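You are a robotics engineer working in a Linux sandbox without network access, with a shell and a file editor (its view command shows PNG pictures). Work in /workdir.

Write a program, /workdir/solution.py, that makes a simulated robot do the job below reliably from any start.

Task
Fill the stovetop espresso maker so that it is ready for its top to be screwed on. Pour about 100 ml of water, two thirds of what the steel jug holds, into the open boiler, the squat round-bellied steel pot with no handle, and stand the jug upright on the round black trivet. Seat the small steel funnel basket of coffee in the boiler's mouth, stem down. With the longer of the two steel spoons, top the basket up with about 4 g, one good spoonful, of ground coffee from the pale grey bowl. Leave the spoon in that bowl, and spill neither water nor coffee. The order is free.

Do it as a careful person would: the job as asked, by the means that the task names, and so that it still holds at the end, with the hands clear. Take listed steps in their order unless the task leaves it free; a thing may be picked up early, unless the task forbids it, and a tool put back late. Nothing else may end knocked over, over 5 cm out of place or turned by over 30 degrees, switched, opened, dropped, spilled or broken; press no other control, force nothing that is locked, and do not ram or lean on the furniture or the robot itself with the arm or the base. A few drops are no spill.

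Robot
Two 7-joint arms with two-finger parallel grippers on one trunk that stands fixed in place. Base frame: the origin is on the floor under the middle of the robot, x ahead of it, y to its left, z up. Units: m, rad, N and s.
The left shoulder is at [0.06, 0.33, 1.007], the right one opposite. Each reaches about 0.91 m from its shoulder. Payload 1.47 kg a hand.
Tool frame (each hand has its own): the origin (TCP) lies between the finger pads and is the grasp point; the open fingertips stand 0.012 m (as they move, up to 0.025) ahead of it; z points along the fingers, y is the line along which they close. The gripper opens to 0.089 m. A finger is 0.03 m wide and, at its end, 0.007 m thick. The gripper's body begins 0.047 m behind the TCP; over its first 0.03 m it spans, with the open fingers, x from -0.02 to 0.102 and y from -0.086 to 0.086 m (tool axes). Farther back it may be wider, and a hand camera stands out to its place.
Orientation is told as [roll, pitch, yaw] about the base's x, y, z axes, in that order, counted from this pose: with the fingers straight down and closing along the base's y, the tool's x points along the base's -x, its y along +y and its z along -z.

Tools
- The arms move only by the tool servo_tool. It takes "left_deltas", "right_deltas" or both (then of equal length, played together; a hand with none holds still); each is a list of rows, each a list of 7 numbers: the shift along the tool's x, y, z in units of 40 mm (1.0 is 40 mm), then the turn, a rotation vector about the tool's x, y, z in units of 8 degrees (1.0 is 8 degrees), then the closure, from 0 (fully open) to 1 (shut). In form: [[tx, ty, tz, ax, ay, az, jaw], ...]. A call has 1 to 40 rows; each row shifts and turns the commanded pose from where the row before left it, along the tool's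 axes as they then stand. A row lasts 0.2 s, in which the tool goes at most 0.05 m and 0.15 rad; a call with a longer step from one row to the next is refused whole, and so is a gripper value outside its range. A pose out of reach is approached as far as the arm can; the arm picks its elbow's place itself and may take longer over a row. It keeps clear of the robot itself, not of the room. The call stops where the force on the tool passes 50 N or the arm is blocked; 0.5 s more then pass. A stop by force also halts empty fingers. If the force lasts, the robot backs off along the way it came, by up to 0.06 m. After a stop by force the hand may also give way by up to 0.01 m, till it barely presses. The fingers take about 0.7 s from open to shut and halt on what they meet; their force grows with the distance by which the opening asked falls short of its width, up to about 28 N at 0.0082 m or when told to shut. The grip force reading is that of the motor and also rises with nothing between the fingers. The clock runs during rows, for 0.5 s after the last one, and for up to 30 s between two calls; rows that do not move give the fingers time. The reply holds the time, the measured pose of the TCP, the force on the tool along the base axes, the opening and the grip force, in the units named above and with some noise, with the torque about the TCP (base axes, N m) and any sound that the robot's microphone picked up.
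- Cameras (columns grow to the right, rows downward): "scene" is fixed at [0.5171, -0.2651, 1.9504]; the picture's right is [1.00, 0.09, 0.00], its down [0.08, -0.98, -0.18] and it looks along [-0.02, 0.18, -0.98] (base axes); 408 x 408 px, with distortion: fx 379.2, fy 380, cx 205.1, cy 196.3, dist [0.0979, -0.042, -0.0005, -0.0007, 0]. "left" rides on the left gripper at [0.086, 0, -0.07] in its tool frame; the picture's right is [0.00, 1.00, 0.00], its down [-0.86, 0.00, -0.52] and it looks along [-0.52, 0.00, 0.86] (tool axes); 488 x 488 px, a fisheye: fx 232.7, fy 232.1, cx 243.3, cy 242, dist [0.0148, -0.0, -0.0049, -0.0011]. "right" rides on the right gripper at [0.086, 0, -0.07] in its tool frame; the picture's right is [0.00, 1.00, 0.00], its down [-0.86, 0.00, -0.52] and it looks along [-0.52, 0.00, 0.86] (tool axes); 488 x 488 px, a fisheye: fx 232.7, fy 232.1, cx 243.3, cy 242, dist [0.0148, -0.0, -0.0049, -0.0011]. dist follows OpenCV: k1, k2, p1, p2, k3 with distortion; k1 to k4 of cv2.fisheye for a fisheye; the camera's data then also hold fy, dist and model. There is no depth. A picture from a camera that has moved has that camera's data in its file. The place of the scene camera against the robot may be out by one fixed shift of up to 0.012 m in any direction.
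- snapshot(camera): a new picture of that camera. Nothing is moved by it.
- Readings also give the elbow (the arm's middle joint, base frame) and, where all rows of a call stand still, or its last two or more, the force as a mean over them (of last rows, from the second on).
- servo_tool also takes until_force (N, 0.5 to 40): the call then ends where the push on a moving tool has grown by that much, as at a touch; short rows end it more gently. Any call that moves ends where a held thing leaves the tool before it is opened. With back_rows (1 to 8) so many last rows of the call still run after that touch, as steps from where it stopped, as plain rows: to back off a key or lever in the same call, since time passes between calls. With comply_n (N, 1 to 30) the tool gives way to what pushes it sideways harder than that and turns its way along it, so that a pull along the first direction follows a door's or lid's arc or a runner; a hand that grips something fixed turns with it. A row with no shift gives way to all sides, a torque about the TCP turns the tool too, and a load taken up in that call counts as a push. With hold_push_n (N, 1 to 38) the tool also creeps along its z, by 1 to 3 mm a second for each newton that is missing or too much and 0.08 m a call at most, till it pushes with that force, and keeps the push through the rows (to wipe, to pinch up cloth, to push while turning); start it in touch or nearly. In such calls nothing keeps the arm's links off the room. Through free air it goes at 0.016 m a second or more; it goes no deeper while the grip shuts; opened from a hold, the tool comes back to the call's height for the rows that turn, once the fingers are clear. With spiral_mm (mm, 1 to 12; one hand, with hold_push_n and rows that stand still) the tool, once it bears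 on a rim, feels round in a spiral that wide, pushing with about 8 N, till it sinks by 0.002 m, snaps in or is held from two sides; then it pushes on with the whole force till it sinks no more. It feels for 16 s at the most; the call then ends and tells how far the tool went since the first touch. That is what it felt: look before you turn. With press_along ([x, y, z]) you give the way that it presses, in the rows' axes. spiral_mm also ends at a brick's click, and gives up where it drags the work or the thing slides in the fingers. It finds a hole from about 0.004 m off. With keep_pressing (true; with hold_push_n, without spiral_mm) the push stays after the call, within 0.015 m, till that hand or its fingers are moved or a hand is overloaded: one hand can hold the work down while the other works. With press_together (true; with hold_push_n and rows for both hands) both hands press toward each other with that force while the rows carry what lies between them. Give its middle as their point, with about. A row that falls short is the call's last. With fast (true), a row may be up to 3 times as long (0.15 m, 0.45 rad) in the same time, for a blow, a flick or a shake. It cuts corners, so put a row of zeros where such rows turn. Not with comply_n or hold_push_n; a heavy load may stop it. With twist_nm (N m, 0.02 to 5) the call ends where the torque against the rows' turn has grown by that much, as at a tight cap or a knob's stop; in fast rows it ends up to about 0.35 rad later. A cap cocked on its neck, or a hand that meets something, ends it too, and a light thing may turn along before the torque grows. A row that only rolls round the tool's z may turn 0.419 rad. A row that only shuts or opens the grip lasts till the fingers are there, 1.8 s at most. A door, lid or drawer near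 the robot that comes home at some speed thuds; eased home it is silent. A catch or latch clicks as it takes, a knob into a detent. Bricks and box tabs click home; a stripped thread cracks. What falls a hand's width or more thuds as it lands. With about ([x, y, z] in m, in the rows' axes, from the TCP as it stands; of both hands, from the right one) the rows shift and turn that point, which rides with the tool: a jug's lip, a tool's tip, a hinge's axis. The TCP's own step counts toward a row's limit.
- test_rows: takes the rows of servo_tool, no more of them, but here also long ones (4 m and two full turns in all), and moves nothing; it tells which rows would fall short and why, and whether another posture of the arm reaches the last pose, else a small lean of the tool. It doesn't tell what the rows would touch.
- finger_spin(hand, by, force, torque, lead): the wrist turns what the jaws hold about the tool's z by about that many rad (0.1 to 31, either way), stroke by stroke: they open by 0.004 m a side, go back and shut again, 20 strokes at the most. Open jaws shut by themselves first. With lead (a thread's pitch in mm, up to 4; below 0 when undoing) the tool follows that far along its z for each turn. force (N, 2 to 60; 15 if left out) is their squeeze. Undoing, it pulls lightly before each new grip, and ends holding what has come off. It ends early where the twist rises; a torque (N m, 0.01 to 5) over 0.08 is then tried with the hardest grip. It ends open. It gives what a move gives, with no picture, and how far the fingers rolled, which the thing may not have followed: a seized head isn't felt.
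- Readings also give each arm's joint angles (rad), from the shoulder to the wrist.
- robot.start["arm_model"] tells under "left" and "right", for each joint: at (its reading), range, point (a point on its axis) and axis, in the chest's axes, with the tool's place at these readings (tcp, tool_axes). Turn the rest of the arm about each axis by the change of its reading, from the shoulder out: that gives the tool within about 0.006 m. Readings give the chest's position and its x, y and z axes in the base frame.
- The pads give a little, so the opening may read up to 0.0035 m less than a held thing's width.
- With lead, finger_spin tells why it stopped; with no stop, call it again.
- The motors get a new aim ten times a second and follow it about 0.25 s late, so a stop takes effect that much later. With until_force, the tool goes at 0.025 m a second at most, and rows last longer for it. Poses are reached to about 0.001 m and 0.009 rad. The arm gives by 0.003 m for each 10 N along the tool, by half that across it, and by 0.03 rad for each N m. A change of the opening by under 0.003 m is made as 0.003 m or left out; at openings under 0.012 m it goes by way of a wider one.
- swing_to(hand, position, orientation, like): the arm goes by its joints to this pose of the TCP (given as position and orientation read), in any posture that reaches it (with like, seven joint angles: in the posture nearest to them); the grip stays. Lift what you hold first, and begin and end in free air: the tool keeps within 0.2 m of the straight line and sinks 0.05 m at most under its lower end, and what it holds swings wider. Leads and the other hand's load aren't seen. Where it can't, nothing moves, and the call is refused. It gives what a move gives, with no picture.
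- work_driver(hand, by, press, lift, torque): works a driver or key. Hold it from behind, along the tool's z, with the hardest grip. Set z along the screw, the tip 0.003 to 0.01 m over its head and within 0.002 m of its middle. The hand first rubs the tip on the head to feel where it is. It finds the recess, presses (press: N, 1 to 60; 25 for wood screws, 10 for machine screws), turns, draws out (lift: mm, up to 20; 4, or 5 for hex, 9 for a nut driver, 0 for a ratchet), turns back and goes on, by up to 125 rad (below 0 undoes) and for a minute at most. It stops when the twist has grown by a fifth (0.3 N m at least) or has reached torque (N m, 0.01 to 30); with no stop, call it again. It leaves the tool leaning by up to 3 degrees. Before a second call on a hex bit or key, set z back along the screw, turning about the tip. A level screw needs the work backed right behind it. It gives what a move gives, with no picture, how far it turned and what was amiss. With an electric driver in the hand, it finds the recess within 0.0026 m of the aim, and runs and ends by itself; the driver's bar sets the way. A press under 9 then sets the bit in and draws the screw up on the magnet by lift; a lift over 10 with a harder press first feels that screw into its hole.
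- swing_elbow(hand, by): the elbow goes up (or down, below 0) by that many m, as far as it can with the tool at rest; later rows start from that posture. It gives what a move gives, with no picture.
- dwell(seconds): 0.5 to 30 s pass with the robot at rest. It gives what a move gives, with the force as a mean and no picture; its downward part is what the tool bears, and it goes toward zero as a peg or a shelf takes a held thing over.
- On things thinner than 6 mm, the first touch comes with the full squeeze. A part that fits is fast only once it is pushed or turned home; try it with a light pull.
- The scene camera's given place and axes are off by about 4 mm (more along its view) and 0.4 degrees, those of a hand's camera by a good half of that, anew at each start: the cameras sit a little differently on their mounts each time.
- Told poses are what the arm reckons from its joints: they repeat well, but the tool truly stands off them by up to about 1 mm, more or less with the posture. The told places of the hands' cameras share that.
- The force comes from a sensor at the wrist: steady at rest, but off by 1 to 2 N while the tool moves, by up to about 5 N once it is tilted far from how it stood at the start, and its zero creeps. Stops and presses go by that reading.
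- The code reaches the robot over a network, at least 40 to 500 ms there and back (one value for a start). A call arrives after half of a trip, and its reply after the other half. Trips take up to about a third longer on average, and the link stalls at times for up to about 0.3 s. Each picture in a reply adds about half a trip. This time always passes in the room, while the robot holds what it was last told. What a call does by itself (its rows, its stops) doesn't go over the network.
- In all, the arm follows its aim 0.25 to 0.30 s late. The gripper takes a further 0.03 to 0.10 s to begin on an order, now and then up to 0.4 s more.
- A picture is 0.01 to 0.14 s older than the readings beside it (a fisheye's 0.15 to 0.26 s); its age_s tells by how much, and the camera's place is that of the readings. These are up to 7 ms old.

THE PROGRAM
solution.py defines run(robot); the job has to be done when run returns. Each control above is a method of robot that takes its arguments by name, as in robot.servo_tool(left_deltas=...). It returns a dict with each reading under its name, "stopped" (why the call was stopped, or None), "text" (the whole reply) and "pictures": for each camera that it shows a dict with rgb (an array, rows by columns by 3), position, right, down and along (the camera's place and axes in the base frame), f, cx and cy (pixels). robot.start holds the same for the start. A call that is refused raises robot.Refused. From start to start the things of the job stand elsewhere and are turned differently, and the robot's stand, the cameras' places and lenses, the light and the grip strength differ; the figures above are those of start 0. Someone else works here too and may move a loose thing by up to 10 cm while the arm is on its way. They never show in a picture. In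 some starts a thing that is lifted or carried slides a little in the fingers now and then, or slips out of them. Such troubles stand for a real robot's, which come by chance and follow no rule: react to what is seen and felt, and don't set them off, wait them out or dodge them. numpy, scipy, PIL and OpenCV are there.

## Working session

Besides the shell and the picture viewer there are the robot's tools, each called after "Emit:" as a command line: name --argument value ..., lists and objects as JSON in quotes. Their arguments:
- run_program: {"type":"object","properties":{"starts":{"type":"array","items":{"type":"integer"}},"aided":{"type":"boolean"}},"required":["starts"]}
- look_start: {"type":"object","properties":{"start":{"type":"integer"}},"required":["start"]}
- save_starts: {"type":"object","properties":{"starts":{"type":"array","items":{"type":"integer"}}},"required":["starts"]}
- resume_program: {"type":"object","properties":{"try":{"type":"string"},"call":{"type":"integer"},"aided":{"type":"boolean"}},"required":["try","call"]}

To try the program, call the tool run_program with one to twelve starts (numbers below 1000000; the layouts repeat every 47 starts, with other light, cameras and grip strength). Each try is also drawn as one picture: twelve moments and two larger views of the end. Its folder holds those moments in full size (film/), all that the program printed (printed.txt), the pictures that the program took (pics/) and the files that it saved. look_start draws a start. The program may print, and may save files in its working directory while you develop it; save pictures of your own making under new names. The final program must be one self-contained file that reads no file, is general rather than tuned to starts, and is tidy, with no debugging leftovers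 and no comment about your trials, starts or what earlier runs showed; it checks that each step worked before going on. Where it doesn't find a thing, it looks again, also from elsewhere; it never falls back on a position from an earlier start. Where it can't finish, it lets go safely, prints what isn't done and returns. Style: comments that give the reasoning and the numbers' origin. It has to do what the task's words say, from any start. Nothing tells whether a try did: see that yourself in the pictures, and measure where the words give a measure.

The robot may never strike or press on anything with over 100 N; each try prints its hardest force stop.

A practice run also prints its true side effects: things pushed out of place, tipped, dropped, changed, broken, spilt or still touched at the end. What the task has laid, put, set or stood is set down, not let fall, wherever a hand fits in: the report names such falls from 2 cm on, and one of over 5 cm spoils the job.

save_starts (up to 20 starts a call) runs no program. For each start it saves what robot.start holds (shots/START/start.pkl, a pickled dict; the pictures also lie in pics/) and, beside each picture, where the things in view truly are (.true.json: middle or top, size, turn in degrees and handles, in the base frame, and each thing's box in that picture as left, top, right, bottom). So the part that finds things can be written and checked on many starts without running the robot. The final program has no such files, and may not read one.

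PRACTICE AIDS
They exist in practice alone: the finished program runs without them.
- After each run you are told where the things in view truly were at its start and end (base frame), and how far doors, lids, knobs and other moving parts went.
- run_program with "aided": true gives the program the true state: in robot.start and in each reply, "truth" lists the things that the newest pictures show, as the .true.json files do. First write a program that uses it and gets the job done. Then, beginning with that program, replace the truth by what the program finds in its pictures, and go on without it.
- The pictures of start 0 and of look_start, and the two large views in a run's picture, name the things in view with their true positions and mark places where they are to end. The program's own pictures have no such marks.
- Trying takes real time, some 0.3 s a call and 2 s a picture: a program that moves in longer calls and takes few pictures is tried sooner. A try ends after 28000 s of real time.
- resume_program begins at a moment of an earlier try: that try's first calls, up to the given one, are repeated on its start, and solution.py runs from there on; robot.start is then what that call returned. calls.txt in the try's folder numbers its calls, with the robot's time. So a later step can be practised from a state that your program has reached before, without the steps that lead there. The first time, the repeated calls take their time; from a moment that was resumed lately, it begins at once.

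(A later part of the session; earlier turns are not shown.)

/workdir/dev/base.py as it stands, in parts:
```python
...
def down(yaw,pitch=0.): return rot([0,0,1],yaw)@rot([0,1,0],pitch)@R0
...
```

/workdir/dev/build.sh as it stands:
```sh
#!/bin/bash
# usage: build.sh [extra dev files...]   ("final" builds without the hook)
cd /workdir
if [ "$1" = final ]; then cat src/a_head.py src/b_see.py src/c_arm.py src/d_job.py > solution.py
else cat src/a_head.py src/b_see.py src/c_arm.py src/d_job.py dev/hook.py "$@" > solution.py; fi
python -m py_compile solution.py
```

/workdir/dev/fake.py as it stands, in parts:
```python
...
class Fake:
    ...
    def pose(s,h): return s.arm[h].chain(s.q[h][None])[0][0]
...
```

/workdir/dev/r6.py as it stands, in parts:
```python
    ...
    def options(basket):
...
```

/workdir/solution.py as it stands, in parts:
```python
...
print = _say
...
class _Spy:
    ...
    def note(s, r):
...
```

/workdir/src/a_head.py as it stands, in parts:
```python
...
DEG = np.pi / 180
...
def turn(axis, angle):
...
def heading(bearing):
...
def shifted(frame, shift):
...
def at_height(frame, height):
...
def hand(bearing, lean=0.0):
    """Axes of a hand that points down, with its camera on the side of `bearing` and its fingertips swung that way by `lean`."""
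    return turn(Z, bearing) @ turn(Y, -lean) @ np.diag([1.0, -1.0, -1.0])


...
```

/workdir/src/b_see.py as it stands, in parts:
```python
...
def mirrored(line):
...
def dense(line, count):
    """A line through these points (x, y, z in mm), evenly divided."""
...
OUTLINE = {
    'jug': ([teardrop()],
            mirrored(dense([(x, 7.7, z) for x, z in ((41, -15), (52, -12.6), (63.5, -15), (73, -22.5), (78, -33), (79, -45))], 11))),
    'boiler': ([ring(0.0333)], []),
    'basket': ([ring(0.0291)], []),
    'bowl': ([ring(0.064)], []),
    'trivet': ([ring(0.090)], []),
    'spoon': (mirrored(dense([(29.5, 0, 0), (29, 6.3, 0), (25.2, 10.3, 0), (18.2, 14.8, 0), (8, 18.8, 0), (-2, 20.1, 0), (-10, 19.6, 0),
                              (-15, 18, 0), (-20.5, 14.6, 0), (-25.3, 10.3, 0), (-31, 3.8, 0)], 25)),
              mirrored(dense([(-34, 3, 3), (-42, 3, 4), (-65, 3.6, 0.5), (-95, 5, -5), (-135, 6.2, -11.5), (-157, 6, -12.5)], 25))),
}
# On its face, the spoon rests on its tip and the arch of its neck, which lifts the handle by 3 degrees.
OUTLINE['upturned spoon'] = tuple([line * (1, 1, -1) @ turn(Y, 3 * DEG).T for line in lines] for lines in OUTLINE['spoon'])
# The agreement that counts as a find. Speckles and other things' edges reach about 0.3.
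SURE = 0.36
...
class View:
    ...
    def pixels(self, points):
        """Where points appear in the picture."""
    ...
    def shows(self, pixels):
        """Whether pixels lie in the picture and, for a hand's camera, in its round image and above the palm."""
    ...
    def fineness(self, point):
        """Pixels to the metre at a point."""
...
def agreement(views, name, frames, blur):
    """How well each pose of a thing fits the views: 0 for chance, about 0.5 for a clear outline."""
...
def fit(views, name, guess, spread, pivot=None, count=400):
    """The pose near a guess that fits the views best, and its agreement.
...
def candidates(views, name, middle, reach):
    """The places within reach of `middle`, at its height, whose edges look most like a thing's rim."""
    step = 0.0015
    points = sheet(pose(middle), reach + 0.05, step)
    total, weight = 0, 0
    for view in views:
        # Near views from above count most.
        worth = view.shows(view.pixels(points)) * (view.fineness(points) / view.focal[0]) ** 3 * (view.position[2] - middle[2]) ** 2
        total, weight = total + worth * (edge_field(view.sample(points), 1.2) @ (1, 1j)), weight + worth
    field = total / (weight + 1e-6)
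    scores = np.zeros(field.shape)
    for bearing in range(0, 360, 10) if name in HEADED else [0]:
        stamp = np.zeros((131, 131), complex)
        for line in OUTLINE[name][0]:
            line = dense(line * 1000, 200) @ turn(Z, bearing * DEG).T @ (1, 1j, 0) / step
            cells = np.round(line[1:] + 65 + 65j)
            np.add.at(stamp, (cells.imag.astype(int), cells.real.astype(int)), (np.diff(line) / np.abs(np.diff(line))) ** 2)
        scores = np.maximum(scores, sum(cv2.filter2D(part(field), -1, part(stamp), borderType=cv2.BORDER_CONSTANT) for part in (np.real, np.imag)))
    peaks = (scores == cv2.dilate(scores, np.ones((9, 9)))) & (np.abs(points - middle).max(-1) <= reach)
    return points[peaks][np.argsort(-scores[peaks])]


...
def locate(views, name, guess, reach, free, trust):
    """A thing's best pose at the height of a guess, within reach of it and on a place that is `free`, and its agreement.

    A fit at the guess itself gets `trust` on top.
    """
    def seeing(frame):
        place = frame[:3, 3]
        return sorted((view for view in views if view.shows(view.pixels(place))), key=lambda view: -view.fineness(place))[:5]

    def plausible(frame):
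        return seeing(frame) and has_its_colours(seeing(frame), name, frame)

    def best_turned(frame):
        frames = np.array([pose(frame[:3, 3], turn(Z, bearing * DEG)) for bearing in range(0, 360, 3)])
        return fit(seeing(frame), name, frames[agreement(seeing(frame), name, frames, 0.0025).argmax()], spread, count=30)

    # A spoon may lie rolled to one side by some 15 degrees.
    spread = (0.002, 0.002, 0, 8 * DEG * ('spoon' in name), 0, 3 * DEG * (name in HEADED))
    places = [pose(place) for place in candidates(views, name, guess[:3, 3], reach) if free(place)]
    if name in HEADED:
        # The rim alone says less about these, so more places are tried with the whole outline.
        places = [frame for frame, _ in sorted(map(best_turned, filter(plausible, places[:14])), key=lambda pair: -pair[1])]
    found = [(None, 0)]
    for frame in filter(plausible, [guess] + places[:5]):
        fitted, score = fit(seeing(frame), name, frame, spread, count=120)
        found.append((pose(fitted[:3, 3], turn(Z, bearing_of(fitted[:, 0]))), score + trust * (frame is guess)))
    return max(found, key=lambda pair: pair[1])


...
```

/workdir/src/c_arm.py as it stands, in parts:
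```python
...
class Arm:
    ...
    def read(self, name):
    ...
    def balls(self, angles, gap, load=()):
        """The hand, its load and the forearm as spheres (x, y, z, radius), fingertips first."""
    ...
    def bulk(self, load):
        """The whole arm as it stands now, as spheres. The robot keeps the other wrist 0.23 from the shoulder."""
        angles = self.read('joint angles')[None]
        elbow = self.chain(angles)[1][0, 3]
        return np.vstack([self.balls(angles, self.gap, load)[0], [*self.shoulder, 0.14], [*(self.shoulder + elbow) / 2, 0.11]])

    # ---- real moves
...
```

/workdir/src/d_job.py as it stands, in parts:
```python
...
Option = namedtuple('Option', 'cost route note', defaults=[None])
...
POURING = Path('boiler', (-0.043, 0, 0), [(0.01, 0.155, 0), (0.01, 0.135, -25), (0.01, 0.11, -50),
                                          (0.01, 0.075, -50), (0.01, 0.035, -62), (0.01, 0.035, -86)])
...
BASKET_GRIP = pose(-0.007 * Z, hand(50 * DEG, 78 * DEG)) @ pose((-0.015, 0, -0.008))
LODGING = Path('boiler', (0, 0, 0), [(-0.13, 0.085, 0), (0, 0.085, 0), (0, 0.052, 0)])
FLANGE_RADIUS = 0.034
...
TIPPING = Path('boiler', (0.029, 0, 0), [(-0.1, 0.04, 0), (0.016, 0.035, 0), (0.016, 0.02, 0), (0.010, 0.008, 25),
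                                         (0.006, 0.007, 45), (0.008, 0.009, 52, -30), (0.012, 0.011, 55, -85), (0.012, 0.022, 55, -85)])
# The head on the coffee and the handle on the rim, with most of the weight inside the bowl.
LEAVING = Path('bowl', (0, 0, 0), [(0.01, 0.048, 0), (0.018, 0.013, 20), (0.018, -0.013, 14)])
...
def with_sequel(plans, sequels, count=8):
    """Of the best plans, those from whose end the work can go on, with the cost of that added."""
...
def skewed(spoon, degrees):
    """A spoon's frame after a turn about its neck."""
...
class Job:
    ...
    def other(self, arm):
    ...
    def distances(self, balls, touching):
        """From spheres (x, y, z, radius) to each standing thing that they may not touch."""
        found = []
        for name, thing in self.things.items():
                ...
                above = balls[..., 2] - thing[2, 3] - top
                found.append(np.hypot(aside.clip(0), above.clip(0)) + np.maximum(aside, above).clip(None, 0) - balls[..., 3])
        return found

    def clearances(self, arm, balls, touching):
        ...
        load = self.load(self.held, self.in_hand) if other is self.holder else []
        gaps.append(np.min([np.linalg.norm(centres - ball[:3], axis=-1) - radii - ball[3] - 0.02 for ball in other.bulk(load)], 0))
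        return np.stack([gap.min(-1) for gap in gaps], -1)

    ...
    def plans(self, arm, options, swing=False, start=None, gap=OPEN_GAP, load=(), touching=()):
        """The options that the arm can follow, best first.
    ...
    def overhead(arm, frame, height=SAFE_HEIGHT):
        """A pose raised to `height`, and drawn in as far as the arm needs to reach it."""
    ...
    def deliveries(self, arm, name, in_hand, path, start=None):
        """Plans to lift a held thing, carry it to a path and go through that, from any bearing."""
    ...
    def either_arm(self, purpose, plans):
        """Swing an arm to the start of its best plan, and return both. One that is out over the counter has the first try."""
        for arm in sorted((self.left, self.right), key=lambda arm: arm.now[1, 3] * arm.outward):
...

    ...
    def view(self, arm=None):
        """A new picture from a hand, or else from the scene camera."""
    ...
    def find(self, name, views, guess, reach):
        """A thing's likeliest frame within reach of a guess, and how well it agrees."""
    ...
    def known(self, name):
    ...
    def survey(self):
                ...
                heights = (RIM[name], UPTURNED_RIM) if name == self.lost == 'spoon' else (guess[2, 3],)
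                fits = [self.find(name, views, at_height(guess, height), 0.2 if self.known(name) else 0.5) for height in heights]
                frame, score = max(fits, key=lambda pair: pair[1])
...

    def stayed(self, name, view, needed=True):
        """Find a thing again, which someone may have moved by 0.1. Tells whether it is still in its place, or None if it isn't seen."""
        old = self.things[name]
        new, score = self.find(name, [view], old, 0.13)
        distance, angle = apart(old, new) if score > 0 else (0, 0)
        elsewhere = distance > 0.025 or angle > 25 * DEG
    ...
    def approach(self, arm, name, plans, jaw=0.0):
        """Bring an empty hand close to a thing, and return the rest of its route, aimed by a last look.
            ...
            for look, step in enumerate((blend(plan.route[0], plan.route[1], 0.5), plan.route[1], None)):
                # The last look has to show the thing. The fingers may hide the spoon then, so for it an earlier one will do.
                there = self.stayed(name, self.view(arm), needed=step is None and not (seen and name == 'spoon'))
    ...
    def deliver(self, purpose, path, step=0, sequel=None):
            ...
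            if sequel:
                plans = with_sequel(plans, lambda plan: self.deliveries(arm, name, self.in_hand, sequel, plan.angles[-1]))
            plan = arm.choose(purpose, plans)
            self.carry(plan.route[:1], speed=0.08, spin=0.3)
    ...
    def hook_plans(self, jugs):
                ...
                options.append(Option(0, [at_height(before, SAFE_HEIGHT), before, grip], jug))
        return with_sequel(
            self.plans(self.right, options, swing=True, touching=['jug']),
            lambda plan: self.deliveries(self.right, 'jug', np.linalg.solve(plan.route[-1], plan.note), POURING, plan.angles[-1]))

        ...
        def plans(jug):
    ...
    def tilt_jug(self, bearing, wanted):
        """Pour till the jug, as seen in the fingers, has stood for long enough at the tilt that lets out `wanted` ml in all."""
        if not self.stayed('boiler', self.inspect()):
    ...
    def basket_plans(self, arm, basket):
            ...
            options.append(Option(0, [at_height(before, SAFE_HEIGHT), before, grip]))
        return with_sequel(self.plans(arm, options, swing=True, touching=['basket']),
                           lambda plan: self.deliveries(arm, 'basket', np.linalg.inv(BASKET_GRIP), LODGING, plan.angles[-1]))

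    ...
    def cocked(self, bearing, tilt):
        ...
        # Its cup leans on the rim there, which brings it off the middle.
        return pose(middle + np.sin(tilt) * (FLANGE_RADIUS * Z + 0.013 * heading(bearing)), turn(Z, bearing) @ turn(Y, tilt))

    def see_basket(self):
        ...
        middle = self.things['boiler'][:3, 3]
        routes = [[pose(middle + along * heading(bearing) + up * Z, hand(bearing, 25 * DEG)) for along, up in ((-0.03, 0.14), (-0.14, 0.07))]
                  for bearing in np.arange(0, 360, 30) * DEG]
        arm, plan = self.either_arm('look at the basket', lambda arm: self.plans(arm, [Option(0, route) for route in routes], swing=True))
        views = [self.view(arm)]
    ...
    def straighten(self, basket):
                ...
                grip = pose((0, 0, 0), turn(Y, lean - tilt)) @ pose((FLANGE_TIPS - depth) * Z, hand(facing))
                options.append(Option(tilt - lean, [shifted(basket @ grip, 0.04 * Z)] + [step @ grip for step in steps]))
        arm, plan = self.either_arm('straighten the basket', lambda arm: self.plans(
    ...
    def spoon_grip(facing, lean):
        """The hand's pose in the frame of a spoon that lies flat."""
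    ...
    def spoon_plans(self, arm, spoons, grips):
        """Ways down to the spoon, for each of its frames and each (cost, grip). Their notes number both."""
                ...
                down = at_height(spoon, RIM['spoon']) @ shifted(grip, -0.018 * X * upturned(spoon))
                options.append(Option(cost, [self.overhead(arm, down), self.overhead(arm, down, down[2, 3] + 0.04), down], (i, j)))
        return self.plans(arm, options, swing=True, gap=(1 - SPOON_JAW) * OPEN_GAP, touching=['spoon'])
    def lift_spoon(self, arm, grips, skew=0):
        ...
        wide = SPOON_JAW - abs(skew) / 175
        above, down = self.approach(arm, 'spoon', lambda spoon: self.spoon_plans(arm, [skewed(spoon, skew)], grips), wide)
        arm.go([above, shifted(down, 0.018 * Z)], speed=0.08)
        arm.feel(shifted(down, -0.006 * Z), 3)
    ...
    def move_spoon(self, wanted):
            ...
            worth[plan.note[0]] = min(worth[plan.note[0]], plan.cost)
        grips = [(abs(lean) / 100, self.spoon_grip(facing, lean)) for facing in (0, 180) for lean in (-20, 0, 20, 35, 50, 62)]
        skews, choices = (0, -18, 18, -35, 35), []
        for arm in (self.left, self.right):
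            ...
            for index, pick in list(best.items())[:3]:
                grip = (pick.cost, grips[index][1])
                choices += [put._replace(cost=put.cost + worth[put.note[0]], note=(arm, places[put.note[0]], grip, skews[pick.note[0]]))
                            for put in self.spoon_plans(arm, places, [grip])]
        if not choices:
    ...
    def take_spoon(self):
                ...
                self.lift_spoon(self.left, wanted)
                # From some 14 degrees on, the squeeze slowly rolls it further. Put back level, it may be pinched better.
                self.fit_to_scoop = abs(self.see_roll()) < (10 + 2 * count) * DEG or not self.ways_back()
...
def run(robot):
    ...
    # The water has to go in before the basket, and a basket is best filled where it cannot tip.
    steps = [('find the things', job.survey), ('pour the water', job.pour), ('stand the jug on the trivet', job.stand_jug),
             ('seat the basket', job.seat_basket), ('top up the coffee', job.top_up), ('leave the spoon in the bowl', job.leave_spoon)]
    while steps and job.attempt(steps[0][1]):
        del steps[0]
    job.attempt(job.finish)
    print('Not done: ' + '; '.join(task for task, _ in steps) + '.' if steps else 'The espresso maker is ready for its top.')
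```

```bash
cd /workdir; cat src/a_head.py src/b_see.py src/c_arm.py src/d_job.py > tmp/before.py; cat > tmp/wrap.py <<'E'
def sub(path, pairs):
    s = open(path).read()
    for a, b in pairs:
        assert s.count(a) == 1, a
        s = s.replace(a, b)
    open(path, 'w').write(s)
sub('src/a_head.py', [('''    """Axes of a hand that points down, with its camera on the side of `bearing` and its fingertips swung that way by `lean`."""''',
 '''    """Axes of a hand that points down, with its camera toward `bearing` and its fingertips leant that way."""''')])
sub('src/b_see.py', [
('''            mirrored(dense([(x, 7.7, z) for x, z in ((41, -15), (52, -12.6), (63.5, -15), (73, -22.5), (78, -33), (79, -45))], 11))),''',
 '''            mirrored(dense([(41, 7.7, -15), (52, 7.7, -12.6), (63.5, 7.7, -15), (73, 7.7, -22.5), (78, 7.7, -33),
                            (79, 7.7, -45)], 11))),'''),
('''(8, 18.8, 0), (-2, 20.1, 0), (-10, 19.6, 0),
                              (-15, 18, 0), (-20.5, 14.6, 0), (-25.3, 10.3, 0), (-31, 3.8, 0)], 25)),''',
 '''(8, 18.8, 0), (-2, 20.1, 0),
                              (-10, 19.6, 0), (-15, 18, 0), (-20.5, 14.6, 0), (-25.3, 10.3, 0), (-31, 3.8, 0)], 25)),'''),
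('''(-95, 5, -5), (-135, 6.2, -11.5), (-157, 6, -12.5)], 25))),''', '''(-95, 5, -5), (-135, 6.2, -11.5),
                              (-157, 6, -12.5)], 25))),'''),
('''tuple([line * (1, 1, -1) @ turn(Y, 3 * DEG).T for line in lines] for lines in OUTLINE['spoon'])''',
 '''tuple([line * (1, 1, -1) @ turn(Y, 3 * DEG).T for line in lines]
                                  for lines in OUTLINE['spoon'])'''),
('''        worth = view.shows(view.pixels(points)) * (view.fineness(points) / view.focal[0]) ** 3 * (view.position[2] - middle[2]) ** 2
''', '''        nearness, height = view.fineness(points) / view.focal[0], view.position[2] - middle[2]
        worth = view.shows(view.pixels(points)) * nearness ** 3 * height ** 2
'''),
('''            cells = np.round(line[1:] + 65 + 65j)
            np.add.at(stamp, (cells.imag.astype(int), cells.real.astype(int)), (np.diff(line) / np.abs(np.diff(line))) ** 2)
        scores = np.maximum(scores, sum(cv2.filter2D(part(field), -1, part(stamp), borderType=cv2.BORDER_CONSTANT) for part in (np.real, np.imag)))''',
 '''            cells, along = np.round(line[1:] + 65 + 65j), np.diff(line) / np.abs(np.diff(line))
            np.add.at(stamp, (cells.imag.astype(int), cells.real.astype(int)), along ** 2)
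        scores = np.maximum(scores, sum(cv2.filter2D(part(field), -1, part(stamp), borderType=cv2.BORDER_CONSTANT)
                                        for part in (np.real, np.imag)))'''),
('''    """A thing's best pose at the height of a guess, within reach of it and on a place that is `free`, and its agreement.

    A fit at the guess itself gets `trust` on top.''',
 '''    """A thing's best pose at the height of a guess, within reach of it and on a place that is `free`.

    Returns the pose and its agreement. A fit at the guess itself gets `trust` on top.'''),
('''        return sorted((view for view in views if view.shows(view.pixels(place))), key=lambda view: -view.fineness(place))[:5]''',
 '''        showing = [view for view in views if view.shows(view.pixels(place))]
        return sorted(showing, key=lambda view: -view.fineness(place))[:5]'''),
('''        return fit(seeing(frame), name, frames[agreement(seeing(frame), name, frames, 0.0025).argmax()], spread, count=30)''',
 '''        best = agreement(seeing(frame), name, frames, 0.0025).argmax()
        return fit(seeing(frame), name, frames[best], spread, count=30)'''),
('''        places = [frame for frame, _ in sorted(map(best_turned, filter(plausible, places[:14])), key=lambda pair: -pair[1])]''',
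 '''        turned = [best_turned(frame) for frame in places[:14] if plausible(frame)]
        places = [frame for frame, _ in sorted(turned, key=lambda pair: -pair[1])]'''),
])
sub('src/c_arm.py', [('''[0], [*self.shoulder, 0.14], [*(self.shoulder + elbow) / 2, 0.11]])''', '''[0],
                          [*self.shoulder, 0.14], [*(self.shoulder + elbow) / 2, 0.11]])''')])
sub('src/d_job.py', [
('''(0.012, 0.011, 55, -85), (0.012, 0.022, 55, -85)])''', '''(0.012, 0.011, 55, -85),
                                         (0.012, 0.022, 55, -85)])'''),
('''                found.append(np.hypot(aside.clip(0), above.clip(0)) + np.maximum(aside, above).clip(None, 0) - balls[..., 3])''',
 '''                outside, inside = np.hypot(aside.clip(0), above.clip(0)), np.maximum(aside, above).clip(None, 0)
                found.append(outside + inside - balls[..., 3])'''),
('''- radii - ball[3] - 0.02 for ball in other.bulk(load)], 0))''', '''- radii - ball[3] - 0.02
                            for ball in other.bulk(load)], 0))'''),
('''"""Swing an arm to the start of its best plan, and return both. One that is out over the counter has the first try."""''',
 '''"""Swing an arm to the start of its best plan, and return both. One that is over the counter tries first."""'''),
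('''                fits = [self.find(name, views, at_height(guess, height), 0.2 if self.known(name) else 0.5) for height in heights]''',
 '''                reach = 0.2 if self.known(name) else 0.5
                fits = [self.find(name, views, at_height(guess, height), reach) for height in heights]'''),
('''"""Find a thing again, which someone may have moved by 0.1. Tells whether it is still in its place, or None if it isn't seen."""''',
 '''"""Find a thing again, which someone may have moved by 0.1.

        Tells whether it is still in its place, or None if it isn't seen.
        """'''),
('''# The last look has to show the thing. The fingers may hide the spoon then, so for it an earlier one will do.''',
 '''# The last look has to show the thing. As the fingers may hide the spoon, an earlier one will do for it.'''),
('''                plans = with_sequel(plans, lambda plan: self.deliveries(arm, name, self.in_hand, sequel, plan.angles[-1]))''',
 '''                plans = with_sequel(
                    plans, lambda plan: self.deliveries(arm, name, self.in_hand, sequel, plan.angles[-1]))'''),
('''        return with_sequel(
            self.plans(self.right, options, swing=True, touching=['jug']),
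            lambda plan: self.deliveries(self.right, 'jug', np.linalg.solve(plan.route[-1], plan.note), POURING, plan.angles[-1]))''',
 '''
        def pours(plan):
            in_hand = np.linalg.solve(plan.route[-1], plan.note)
            return self.deliveries(self.right, 'jug', in_hand, POURING, plan.angles[-1])

        return with_sequel(self.plans(self.right, options, swing=True, touching=['jug']), pours)'''),
('''"""Pour till the jug, as seen in the fingers, has stood for long enough at the tilt that lets out `wanted` ml in all."""''',
 '''"""Pour till the jug, as seen in the fingers, has stood at the tilt that lets out `wanted` ml in all."""'''),
('''        return with_sequel(self.plans(arm, options, swing=True, touching=['basket']),
                           lambda plan: self.deliveries(arm, 'basket', np.linalg.inv(BASKET_GRIP), LODGING, plan.angles[-1]))''',
 '''        in_hand = np.linalg.inv(BASKET_GRIP)
        return with_sequel(self.plans(arm, options, swing=True, touching=['basket']),
                           lambda plan: self.deliveries(arm, 'basket', in_hand, LODGING, plan.angles[-1]))'''),
('''        return pose(middle + np.sin(tilt) * (FLANGE_RADIUS * Z + 0.013 * heading(bearing)), turn(Z, bearing) @ turn(Y, tilt))''',
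 '''        off = np.sin(tilt) * (FLANGE_RADIUS * Z + 0.013 * heading(bearing))
        return pose(middle + off, turn(Z, bearing) @ turn(Y, tilt))'''),
('''        routes = [[pose(middle + along * heading(bearing) + up * Z, hand(bearing, 25 * DEG)) for along, up in ((-0.03, 0.14), (-0.14, 0.07))]
                  for bearing in np.arange(0, 360, 30) * DEG]
        arm, plan = self.either_arm('look at the basket', lambda arm: self.plans(arm, [Option(0, route) for route in routes], swing=True))''',
 '''        options = [Option(0, [pose(middle + along * heading(bearing) + up * Z, hand(bearing, 25 * DEG))
                              for along, up in ((-0.03, 0.14), (-0.14, 0.07))])
                   for bearing in np.arange(0, 360, 30) * DEG]
        arm, plan = self.either_arm('look at the basket', lambda arm: self.plans(arm, options, swing=True))'''),
('''                options.append(Option(tilt - lean, [shifted(basket @ grip, 0.04 * Z)] + [step @ grip for step in steps]))''',
 '''                route = [shifted(basket @ grip, 0.04 * Z)] + [step @ grip for step in steps]
                options.append(Option(tilt - lean, route))'''),
('''                options.append(Option(cost, [self.overhead(arm, down), self.overhead(arm, down, down[2, 3] + 0.04), down], (i, j)))''',
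 '''                route = [self.overhead(arm, down), self.overhead(arm, down, down[2, 3] + 0.04), down]
                options.append(Option(cost, route, (i, j)))'''),
('''        above, down = self.approach(arm, 'spoon', lambda spoon: self.spoon_plans(arm, [skewed(spoon, skew)], grips), wide)''',
 '''        above, down = self.approach(
            arm, 'spoon', lambda spoon: self.spoon_plans(arm, [skewed(spoon, skew)], grips), wide)'''),
('''self.spoon_grip(facing, lean)) for facing in (0, 180) for lean in (-20, 0, 20, 35, 50, 62)]''',
 '''self.spoon_grip(facing, lean))
                 for facing in (0, 180) for lean in (-20, 0, 20, 35, 50, 62)]'''),
('''                grip = (pick.cost, grips[index][1])
                choices += [put._replace(cost=put.cost + worth[put.note[0]], note=(arm, places[put.note[0]], grip, skews[pick.note[0]]))
                            for put in self.spoon_plans(arm, places, [grip])]''',
 '''                grip, skew = (pick.cost, grips[index][1]), skews[pick.note[0]]
                for put in self.spoon_plans(arm, places, [grip]):
                    spot = put.note[0]
                    choices.append(put._replace(cost=put.cost + worth[spot], note=(arm, places[spot], grip, skew)))'''),
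('''# From some 14 degrees on, the squeeze slowly rolls it further. Put back level, it may be pinched better.''',
 '''# From some 14 degrees on, the squeeze slowly rolls it further; put back level, it may pinch better.'''),
('''    steps = [('find the things', job.survey), ('pour the water', job.pour), ('stand the jug on the trivet', job.stand_jug),
             ('seat the basket', job.seat_basket), ('top up the coffee', job.top_up), ('leave the spoon in the bowl', job.leave_spoon)]''',
 '''    steps = [('find the things', job.survey),
             ('pour the water', job.pour),
             ('stand the jug on the trivet', job.stand_jug),
             ('seat the basket', job.seat_basket),
             ('top up the coffee', job.top_up),
             ('leave the spoon in the bowl', job.leave_spoon)]'''),
('''    print('Not done: ' + '; '.join(task for task, _ in steps) + '.' if steps else 'The espresso maker is ready for its top.')''',
 '''    if steps:
        print(f'Not done: {"; ".join(task for task, _ in steps)}.')
    else:
        print('The espresso maker is ready for its top.')'''),
])
E
python tmp/wrap.py && grep -nE '^.{121,}$' src/*.py; dev/build.sh final; python -m pyflakes solution.py 2>&1 | head; python - <<'E'
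import ast,re
s=open('/workdir/solution.py').read(); t=ast.parse(s)
names=[x.id for n in t.body if isinstance(n,ast.Assign) for tg in n.targets for x in ast.walk(tg) if isinstance(x,ast.Name)]+[n.name for n in ast.walk(t) if isinstance(n,(ast.FunctionDef,ast.ClassDef))]
print([n for n in set(names) if len(re.findall(r'\b'+n+r'\b',s))<2])
E
dev/build.sh; export OMP_NUM_THREADS=1; timeout 550 python -W ignore dev/fake.py 3 21 31 2>&1 | tail -20
```

```text
python3.13: No module named pyflakes
['run']
3  robot 403s pics 50 cpu 10s turns 0 moves 1 [] []
21  robot 403s pics 49 cpu 8s turns 1 moves 1 [] []
31  robot 405s pics 50 cpu 12s turns 0 moves 1 [] []
```

Emit:
run_program --starts '[112,113,121,122,123,124,125,126,127,128,129,130]' --aided true

```text
start 112: the program ran to its end; ended at 538 s after 303 calls; force stops 0; side effects: none; picture: runs/071_start112/film.png
truly, at the start (base frame, m): steel milk jug middle [0.522, -0.164, 0.965], turned -90.0 degrees; espresso maker boiler middle [0.55, 0.06, 0.944], turned -67.0 degrees; trivet top [0.697, -0.382, 0.928], turned -90.0 degrees; coffee funnel basket middle [0.45, 0.42, 0.941], turned -163.0 degrees; moka pot top [0.55, 0.06, 0.914], turned -67.0 degrees; spoon middle [0.837, -0.07, 0.921], turned 143.0 degrees; cereal bowl middle [0.741, 0.239, 0.942], turned -64.0 degrees; oven temperature dial middle [0.375, 0.03, 0.802], turned to 0.0 degrees (shut 0.0, open 260.0)
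truly, at the end (base frame, m): steel milk jug middle [0.68, -0.387, 0.983], turned -166.0 degrees; espresso maker boiler middle [0.55, 0.06, 0.944], turned -66.0 degrees; trivet top [0.697, -0.382, 0.928], turned -90.0 degrees; coffee funnel basket middle [0.55, 0.059, 0.948], turned 150.0 degrees; moka pot top [0.55, 0.06, 0.914], turned -66.0 degrees; spoon middle [0.719, 0.278, 0.968], turned -57.0 degrees; cereal bowl middle [0.741, 0.239, 0.942], turned -65.0 degrees
truly, parts that move: oven temperature dial turns from 0 (shut) to 260 (open) degrees: 0 at the start, 0 to 0 on the way, 0 at the end; oven mode dial turns from 0 (shut) to 270 (open) degrees: 0 at the start, 0 to 0 on the way, 0 at the end; espresso maker lid turns from 0 (shut) to 108 (open) degrees: -0 at the start, -0 to -0 on the way, -0 at the end; rear right ring knob turns from 0 (shut) to 285 (open) degrees: 0 at the start, 0 to 0 on the way, 0 at the end; front right ring knob turns from 0 (shut) to 285 (open) degrees: 0 at the start, 0 to 0 on the way, 0 at the end; swing-top jar clasp turns from 0 (shut) to 75 (open) degrees: 33 at the start, 33 to 33 on the way, 33 at the end; swing-top jar lid turns from 0 (shut) to 192 (open) degrees: 192 at the start, 192 to 192 on the way, 192 at the end

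start 113: the program ran to its end; ended at 430 s after 237 calls; force stops 0; side effects: none; picture: runs/071_start113/film.png
truly, at the start (base frame, m): steel milk jug middle [0.432, -0.143, 0.965], turned -173.0 degrees; espresso maker boiler middle [0.529, 0.012, 0.944], turned -2.0 degrees; trivet top [0.635, -0.377, 0.928], turned 9.0 degrees; coffee funnel basket middle [0.468, 0.191, 0.941], turned 58.0 degrees; moka pot top [0.529, 0.012, 0.914], turned -2.0 degrees; spoon middle [0.739, -0.149, 0.921], turned -152.0 degrees; cereal bowl middle [0.721, 0.224, 0.942], turned -149.0 degrees; oven temperature dial middle [0.375, -0.02, 0.802], turned to 0.0 degrees (shut 0.0, open 260.0)
truly, at the end (base frame, m): steel milk jug middle [0.619, -0.364, 0.983], turned 150.0 degrees; espresso maker boiler middle [0.529, 0.011, 0.944], turned -2.0 degrees; trivet top [0.635, -0.377, 0.928], turned 9.0 degrees; coffee funnel basket middle [0.529, 0.011, 0.948], turned 70.0 degrees; moka pot top [0.529, 0.011, 0.914], turned -2.0 degrees; spoon middle [0.697, 0.264, 0.968], turned -60.0 degrees; cereal bowl middle [0.721, 0.224, 0.942], turned -149.0 degrees
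truly, parts that move: oven temperature dial turns from 0 (shut) to 260 (open) degrees: 0 at the start, 0 to 0 on the way, 0 at the end; oven mode dial turns from 0 (shut) to 270 (open) degrees: 0 at the start, 0 to 0 on the way, 0 at the end; espresso maker lid turns from 0 (shut) to 108 (open) degrees: -0 at the start, -0 to -0 on the way, -0 at the end; swing-top jar lid turns from 0 (shut) to 192 (open) degrees: 192 at the start, 192 to 192 on the way, 192 at the end; swing-top jar clasp turns from 0 (shut) to 75 (open) degrees: 33 at the start, 33 to 33 on the way, 33 at the end

start 121: the program ran to its end; ended at 512 s after 275 calls; force stops 0; side effects: none; picture: runs/071_start121/film.png
truly, at the start (base frame, m): steel milk jug middle [0.403, 0.045, 0.965], turned 173.0 degrees; espresso maker boiler middle [0.548, 0.117, 0.945], turned -90.0 degrees; trivet top [0.603, -0.336, 0.928], turned 52.0 degrees; coffee funnel basket middle [0.493, 0.395, 0.941], turned 131.0 degrees; moka pot top [0.549, 0.117, 0.915], turned -90.0 degrees; spoon middle [0.801, -0.09, 0.921], turned 125.0 degrees; cereal bowl middle [0.688, 0.273, 0.942], turned -128.0 degrees; oven temperature dial middle [0.325, 0.03, 0.802], turned to 0.0 degrees (shut 0.0, open 260.0)
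truly, at the end (base frame, m): steel milk jug middle [0.581, -0.332, 0.983], turned -180.0 degrees; espresso maker boiler middle [0.548, 0.118, 0.945], turned -90.0 degrees; trivet top [0.603, -0.336, 0.928], turned 52.0 degrees; coffee funnel basket middle [0.548, 0.118, 0.949], turned 106.0 degrees; moka pot top [0.548, 0.118, 0.915], turned -90.0 degrees; spoon middle [0.675, 0.231, 0.968], turned 74.0 degrees; cereal bowl middle [0.688, 0.273, 0.942], turned -128.0 degrees; trivet middle [0.603, -0.336, 0.919], turned 52.0 degrees
truly, parts that move: oven temperature dial turns from 0 (shut) to 260 (open) degrees: 0 at the start, 0 to 0 on the way, 0 at the end; oven mode dial turns from 0 (shut) to 270 (open) degrees: 0 at the start, 0 to 0 on the way, 0 at the end; espresso maker lid turns from 0 (shut) to 108 (open) degrees: -0 at the start, -0 to -0 on the way, -0 at the end; cloth cupboard drawer slides from 0 (shut) to 475 (open) mm: 0 at the start, 0 to 0 on the way, 0 at the end; rear right ring knob turns from 0 (shut) to 285 (open) degrees: 0 at the start, 0 to 0 on the way, 0 at the end; front right ring knob turns from 0 (shut) to 285 (open) degrees: 0 at the start, 0 to 0 on the way, 0 at the end; swing-top jar clasp turns from 0 (shut) to 75 (open) degrees: 33 at the start, 33 to 33 on the way, 33 at the end; swing-top jar lid turns from 0 (shut) to 192 (open) degrees: 192 at the start, 192 to 192 on the way, 192 at the end

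start 122: the program ran to its end; ended at 541 s after 321 calls; force stops 0; side effects: none; picture: runs/071_start122/film.png
truly, at the start (base frame, m): steel milk jug middle [0.491, -0.351, 0.965], turned 70.0 degrees; espresso maker boiler middle [0.381, 0.001, 0.944], turned -156.0 degrees; trivet top [0.698, -0.38, 0.928], turned -5.0 degrees; coffee funnel basket middle [0.509, 0.361, 0.941], turned -95.0 degrees; moka pot top [0.381, 0.001, 0.914], turned -156.0 degrees; spoon middle [0.786, -0.135, 0.921], turned 21.0 degrees; cereal bowl middle [0.667, 0.223, 0.942], turned 125.0 degrees
truly, at the end (base frame, m): steel milk jug middle [0.681, -0.383, 0.983], turned -165.0 degrees; espresso maker boiler middle [0.381, 0.001, 0.944], turned -156.0 degrees; trivet top [0.698, -0.38, 0.928], turned -5.0 degrees; coffee funnel basket middle [0.381, 0.001, 0.948], turned -142.0 degrees; spoon middle [0.634, 0.191, 0.968], turned 46.0 degrees; cereal bowl middle [0.667, 0.223, 0.942], turned 125.0 degrees
truly, parts that move: espresso maker lid turns from 0 (shut) to 108 (open) degrees: -0 at the start, -0 to -0 on the way, -0 at the end; cloth cupboard drawer slides from 0 (shut) to 475 (open) mm: 0 at the start, 0 to 0 on the way, 0 at the end; oven temperature dial turns from 0 (shut) to 260 (open) degrees: 0 at the start, 0 to 0 on the way, 0 at the end; oven mode dial turns from 0 (shut) to 270 (open) degrees: 0 at the start, 0 to 0 on the way, 0 at the end; swing-top jar clasp turns from 0 (shut) to 75 (open) degrees: 33 at the start, 33 to 33 on the way, 33 at the end; swing-top jar lid turns from 0 (shut) to 192 (open) degrees: 192 at the start, 192 to 192 on the way, 192 at the end

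start 123: the program ran to its end; ended at 459 s after 258 calls; force stops 0; side effects: none; picture: runs/071_start123/film.png
truly, at the start (base frame, m): steel milk jug middle [0.386, -0.112, 0.965], turned 99.0 degrees; espresso maker boiler middle [0.431, 0.098, 0.944], turned -73.0 degrees; trivet top [0.626, -0.346, 0.928], turned 52.0 degrees; coffee funnel basket middle [0.496, 0.372, 0.941], turned 44.0 degrees; moka pot top [0.431, 0.098, 0.914], turned -73.0 degrees; spoon middle [0.845, -0.079, 0.921], turned 133.0 degrees; cereal bowl middle [0.758, 0.167, 0.942], turned 120.0 degrees
truly, at the end (base frame, m): steel milk jug middle [0.61, -0.35, 0.983], turned -166.0 degrees; espresso maker boiler middle [0.431, 0.097, 0.944], turned -73.0 degrees; trivet top [0.626, -0.346, 0.928], turned 52.0 degrees; coffee funnel basket middle [0.432, 0.097, 0.948], turned -22.0 degrees; moka pot top [0.431, 0.097, 0.914], turned -73.0 degrees; spoon middle [0.744, 0.22, 0.968], turned -72.0 degrees; cereal bowl middle [0.758, 0.167, 0.942], turned 120.0 degrees
truly, parts that move: espresso maker lid turns from 0 (shut) to 108 (open) degrees: -0 at the start, -0 to -0 on the way, -0 at the end; cloth cupboard drawer slides from 0 (shut) to 475 (open) mm: 0 at the start, 0 to 0 on the way, 0 at the end; swing-top jar clasp turns from 0 (shut) to 75 (open) degrees: 33 at the start, 33 to 33 on the way, 33 at the end; timer start key slides from 0 (shut) to 2 (open) mm: -0 at the start, -0 to -0 on the way, -0 at the end; rear right ring knob turns from 0 (shut) to 285 (open) degrees: 0 at the start, 0 to 0 on the way, 0 at the end; front right ring knob turns from 0 (shut) to 285 (open) degrees: 0 at the start, 0 to 0 on the way, 0 at the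 end

start 124: the program ran to its end; ended at 376 s after 228 calls; force stops 0; side effects: none; picture: runs/071_start124/film.png
truly, at the start (base frame, m): steel milk jug middle [0.358, -0.184, 0.965], turned 127.0 degrees; espresso maker boiler middle [0.437, 0.13, 0.944], turned 89.0 degrees; trivet top [0.615, -0.292, 0.928], turned -53.0 degrees; coffee funnel basket middle [0.346, 0.423, 0.941], turned 124.0 degrees; moka pot top [0.437, 0.13, 0.914], turned 89.0 degrees; spoon middle [0.786, 0.023, 0.921], turned -66.0 degrees; cereal bowl middle [0.693, 0.298, 0.942], turned -141.0 degrees
truly, at the end (base frame, m): steel milk jug middle [0.598, -0.297, 0.983], turned -166.0 degrees; espresso maker boiler middle [0.438, 0.13, 0.944], turned 89.0 degrees; trivet top [0.615, -0.292, 0.928], turned -53.0 degrees; coffee funnel basket middle [0.438, 0.13, 0.948], turned 95.0 degrees; moka pot top [0.438, 0.13, 0.914], turned 89.0 degrees; spoon middle [0.669, 0.337, 0.968], turned -60.0 degrees; cereal bowl middle [0.693, 0.298, 0.942], turned -141.0 degrees
truly, parts that move: espresso maker lid turns from 0 (shut) to 108 (open) degrees: -0 at the start, -0 to -0 on the way, -0 at the end; cloth cupboard drawer slides from 0 (shut) to 475 (open) mm: 0 at the start, 0 to 0 on the way, 0 at the end; rear right ring knob turns from 0 (shut) to 285 (open) degrees: 0 at the start, 0 to 0 on the way, 0 at the end; swing-top jar clasp turns from 0 (shut) to 75 (open) degrees: 33 at the start, 33 to 33 on the way, 33 at the end; front right ring knob turns from 0 (shut) to 285 (open) degrees: 0 at the start, 0 to 0 on the way, 0 at the end

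start 125: the program ran to its end; ended at 510 s after 332 calls; force stops 0; side effects: none; picture: runs/071_start125/film.png
truly, at the start (base frame, m): steel milk jug middle [0.416, -0.354, 0.965], turned 156.0 degrees; espresso maker boiler middle [0.433, 0.011, 0.944], turned 159.0 degrees; trivet top [0.644, -0.332, 0.928], turned 10.0 degrees; coffee funnel basket middle [0.306, -0.007, 0.941], turned 125.0 degrees; moka pot top [0.433, 0.011, 0.914], turned 159.0 degrees; spoon middle [0.711, -0.119, 0.921], turned 154.0 degrees; cereal bowl middle [0.612, 0.144, 0.942], turned -152.0 degrees
truly, at the end (base frame, m): steel milk jug middle [0.624, -0.324, 0.983], turned 164.0 degrees; espresso maker boiler middle [0.433, 0.012, 0.944], turned 159.0 degrees; trivet top [0.644, -0.332, 0.928], turned 10.0 degrees; coffee funnel basket middle [0.433, 0.012, 0.948], turned 138.0 degrees; moka pot top [0.433, 0.012, 0.914], turned 159.0 degrees; spoon middle [0.566, 0.132, 0.968], turned 19.0 degrees; cereal bowl middle [0.612, 0.144, 0.942], turned -152.0 degrees; espresso cup middle [0.595, 0.63, 0.938], turned 150.0 degrees; sponge middle [0.61, -0.58, 0.926]
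truly, parts that move: espresso maker lid turns from 0 (shut) to 108 (open) degrees: -0 at the start, -0 to -0 on the way, -0 at the end; swing-top jar clasp turns from 0 (shut) to 75 (open) degrees: 33 at the start, 33 to 33 on the way, 33 at the end; oven temperature dial turns from 0 (shut) to 260 (open) degrees: 0 at the start, 0 to 0 on the way, 0 at the end; oven mode dial turns from 0 (shut) to 270 (open) degrees: 0 at the start, 0 to 0 on the way, 0 at the end; front right ring knob turns from 0 (shut) to 285 (open) degrees: 0 at the start, 0 to 0 on the way, 0 at the end; rear right ring knob turns from 0 (shut) to 285 (open) degrees: 0 at the start, 0 to 0 on the way, 0 at the end; swing-top jar lid turns from 0 (shut) to 192 (open) degrees: 192 at the start, 192 to 192 on the way, 192 at the end

start 126: the program ran to its end; ended at 436 s after 237 calls; force stops 0; side effects: none; picture: runs/071_start126/film.png
truly, at the start (base frame, m): steel milk jug middle [0.319, -0.136, 0.965], turned -4.0 degrees; espresso maker boiler middle [0.416, 0.023, 0.944], turned 125.0 degrees; trivet top [0.568, -0.378, 0.928], turned 9.0 degrees; coffee funnel basket middle [0.381, 0.367, 0.941], turned 35.0 degrees; moka pot top [0.416, 0.023, 0.914], turned 125.0 degrees; spoon middle [0.645, -0.019, 0.921], turned 172.0 degrees; cereal bowl middle [0.691, 0.201, 0.942], turned -15.0 degrees; trivet middle [0.568, -0.378, 0.919], turned 9.0 degrees
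truly, at the end (base frame, m): steel milk jug middle [0.548, -0.381, 0.983], turned 179.0 degrees; espresso maker boiler middle [0.416, 0.023, 0.944], turned 125.0 degrees; trivet top [0.568, -0.378, 0.928], turned 9.0 degrees; coffee funnel basket middle [0.416, 0.023, 0.948], turned 15.0 degrees; moka pot top [0.416, 0.023, 0.914], turned 125.0 degrees; spoon middle [0.671, 0.242, 0.968], turned -61.0 degrees; cereal bowl middle [0.691, 0.201, 0.942], turned -15.0 degrees; trivet middle [0.568, -0.378, 0.919], turned 9.0 degrees; sponge middle [0.61, -0.58, 0.926]
truly, parts that move: espresso maker lid turns from 0 (shut) to 108 (open) degrees: -0 at the start, -0 to -0 on the way, -0 at the end; swing-top jar clasp turns from 0 (shut) to 75 (open) degrees: 33 at the start, 33 to 33 on the way, 33 at the end; swing-top jar lid turns from 0 (shut) to 192 (open) degrees: 192 at the start, 192 to 192 on the way, 192 at the end

start 127: the program ran to its end; ended at 383 s after 235 calls; force stops 0; side effects: none; picture: runs/071_start127/film.png
truly, at the start (base frame, m): steel milk jug middle [0.503, -0.278, 0.965], turned 152.0 degrees; espresso maker boiler middle [0.445, 0.134, 0.944], turned 16.0 degrees; trivet top [0.722, -0.24, 0.928], turned -83.0 degrees; coffee funnel basket middle [0.479, 0.359, 0.941], turned -18.0 degrees; moka pot top [0.445, 0.134, 0.914], turned 16.0 degrees; spoon middle [0.729, 0.135, 0.921], turned -168.0 degrees; cereal bowl middle [0.715, 0.304, 0.942], turned 14.0 degrees
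truly, at the end (base frame, m): steel milk jug middle [0.705, -0.23, 0.983], turned 150.0 degrees; espresso maker boiler middle [0.445, 0.134, 0.944], turned 16.0 degrees; trivet top [0.722, -0.24, 0.928], turned -83.0 degrees; coffee funnel basket middle [0.445, 0.134, 0.948], turned -24.0 degrees; moka pot top [0.445, 0.134, 0.914], turned 16.0 degrees; spoon middle [0.682, 0.335, 0.968], turned -45.0 degrees; cereal bowl middle [0.715, 0.304, 0.942], turned 14.0 degrees; oven mode dial middle [0.375, 0.42, 0.802], turned to 0.0 degrees (shut 0.0, open 270.0)
truly, parts that move: oven mode dial turns from 0 (shut) to 270 (open) degrees: 0 at the start, 0 to 0 on the way, 0 at the end; oven temperature dial turns from 0 (shut) to 260 (open) degrees: 0 at the start, 0 to 0 on the way, 0 at the end; espresso maker lid turns from 0 (shut) to 108 (open) degrees: -0 at the start, -0 to -0 on the way, -0 at the end; cloth cupboard drawer slides from 0 (shut) to 475 (open) mm: 0 at the start, 0 to 0 on the way, 0 at the end; swing-top jar clasp turns from 0 (shut) to 75 (open) degrees: 33 at the start, 33 to 33 on the way, 33 at the end; swing-top jar lid turns from 0 (shut) to 192 (open) degrees: 192 at the start, 192 to 192 on the way, 192 at the end

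start 128: the program ran to its end; ended at 485 s after 283 calls; force stops 0; side effects: none; picture: runs/071_start128/film.png
truly, at the start (base frame, m): steel milk jug middle [0.365, -0.21, 0.965], turned -169.0 degrees; espresso maker boiler middle [0.458, 0.077, 0.944], turned -121.0 degrees; trivet top [0.584, -0.345, 0.928], turned -86.0 degrees; coffee funnel basket middle [0.426, 0.349, 0.941], turned -66.0 degrees; moka pot top [0.458, 0.077, 0.914], turned -121.0 degrees; spoon middle [0.762, -0.049, 0.921], turned 169.0 degrees; cereal bowl middle [0.669, 0.156, 0.942], turned 2.0 degrees
truly, at the end (base frame, m): steel milk jug middle [0.565, -0.348, 0.983], turned 178.0 degrees; espresso maker boiler middle [0.458, 0.077, 0.944], turned -121.0 degrees; trivet top [0.584, -0.345, 0.928], turned -86.0 degrees; coffee funnel basket middle [0.458, 0.077, 0.948], turned -87.0 degrees; moka pot top [0.458, 0.077, 0.914], turned -121.0 degrees; spoon middle [0.67, 0.2, 0.968], turned -92.0 degrees; cereal bowl middle [0.669, 0.156, 0.942], turned 2.0 degrees; sponge middle [0.61, -0.53, 0.926]; trivet middle [0.584, -0.345, 0.919], turned -86.0 degrees
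truly, parts that move: espresso maker lid turns from 0 (shut) to 108 (open) degrees: -0 at the start, -0 to -0 on the way, -0 at the end; cloth cupboard drawer slides from 0 (shut) to 475 (open) mm: 0 at the start, 0 to 0 on the way, 0 at the end; swing-top jar clasp turns from 0 (shut) to 75 (open) degrees: 33 at the start, 33 to 33 on the way, 33 at the end; front right ring knob turns from 0 (shut) to 285 (open) degrees: 0 at the start, 0 to 0 on the way, 0 at the end; rear right ring knob turns from 0 (shut) to 285 (open) degrees: 0 at the start, 0 to 0 on the way, 0 at the end; swing-top jar lid turns from 0 (shut) to 192 (open) degrees: 192 at the start, 192 to 192 on the way, 192 at the end

start 129: the program ran to its end; ended at 428 s after 259 calls; force stops 0; side effects: none; picture: runs/071_start129/film.png
truly, at the start (base frame, m): steel milk jug middle [0.506, -0.186, 0.965], turned 34.0 degrees; espresso maker boiler middle [0.499, 0.265, 0.944], turned -111.0 degrees; trivet top [0.698, -0.33, 0.928], turned 87.0 degrees; coffee funnel basket middle [0.39, 0.057, 0.941], turned -158.0 degrees; moka pot top [0.499, 0.265, 0.914], turned -111.0 degrees; spoon middle [0.694, -0.025, 0.921], turned 101.0 degrees; cereal bowl middle [0.763, 0.166, 0.942], turned 4.0 degrees
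truly, at the end (base frame, m): steel milk jug middle [0.687, -0.312, 0.983], turned 120.0 degrees; espresso maker boiler middle [0.5, 0.265, 0.944], turned -111.0 degrees; trivet top [0.698, -0.33, 0.928], turned 87.0 degrees; coffee funnel basket middle [0.5, 0.266, 0.948], turned -161.0 degrees; moka pot top [0.5, 0.265, 0.914], turned -111.0 degrees; spoon middle [0.74, 0.205, 0.968], turned -56.0 degrees; cereal bowl middle [0.763, 0.166, 0.942], turned 4.0 degrees
truly, parts that move: espresso maker lid turns from 0 (shut) to 108 (open) degrees: -0 at the start, -0 to -0 on the way, -0 at the end; swing-top jar lid turns from 0 (shut) to 192 (open) degrees: 192 at the start, 192 to 192 on the way, 192 at the end; swing-top jar clasp turns from 0 (shut) to 75 (open) degrees: 33 at the start, 33 to 33 on the way, 33 at the end; timer start key slides from 0 (shut) to 2 (open) mm: -0 at the start, -0 to -0 on the way, -0 at the end; rear left ring knob turns from 0 (shut) to 285 (open) degrees: 0 at the start, 0 to 0 on the way, 0 at the end

start 130: the program ran to its end; ended at 559 s after 323 calls; force stops 0; side effects: none; picture: runs/071_start130/film.png
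truly, at the start (base frame, m): steel milk jug middle [0.34, -0.052, 0.965], turned -39.0 degrees; espresso maker boiler middle [0.498, 0.067, 0.945], turned -90.0 degrees; trivet top [0.566, -0.382, 0.928], turned -175.0 degrees; coffee funnel basket middle [0.356, 0.186, 0.941], turned -158.0 degrees; moka pot top [0.499, 0.067, 0.915], turned -90.0 degrees; spoon middle [0.764, -0.127, 0.921], turned 28.0 degrees; cereal bowl middle [0.775, 0.227, 0.942], turned 80.0 degrees
truly, at the end (base frame, m): steel milk jug middle [0.545, -0.38, 0.983], turned 180.0 degrees; espresso maker boiler middle [0.496, 0.067, 0.944], turned -90.0 degrees; coffee funnel basket middle [0.496, 0.066, 0.949], turned -173.0 degrees; spoon middle [0.749, 0.187, 0.968], turned 55.0 degrees; cereal bowl middle [0.775, 0.227, 0.942], turned 80.0 degrees; trivet middle [0.566, -0.382, 0.919], turned -175.0 degrees; sponge middle [0.61, -0.58, 0.926]; espresso cup middle [0.595, 0.63, 0.938], turned 150.0 degrees
truly, parts that move: espresso maker lid turns from 0 (shut) to 108 (open) degrees: -0 at the start, -0 to -0 on the way, -0 at the end; swing-top jar clasp turns from 0 (shut) to 75 (open) degrees: 33 at the start, 33 to 33 on the way, 33 at the end; front right ring knob turns from 0 (shut) to 285 (open) degrees: 0 at the start, 0 to 0 on the way, 0 at the end; rear right ring knob turns from 0 (shut) to 285 (open) degrees: 0 at the start, 0 to 0 on the way, 0 at the end; swing-top jar lid turns from 0 (shut) to 192 (open) degrees: 192 at the start, 192 to 192 on the way, 192 at the end; timer dial turns from 0 (shut) to 300 (open) degrees: 0 at the start, 0 to 0 on the way, 0 at the end; timer start key slides from 0 (shut) to 2 (open) mm: -0 at the start, -0 to -0 on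 the way, -0 at the end; rear left ring knob turns from 0 (shut) to 285 (open) degrees: 0 at the start, 0 to 0 on the way, 0 at the end
```

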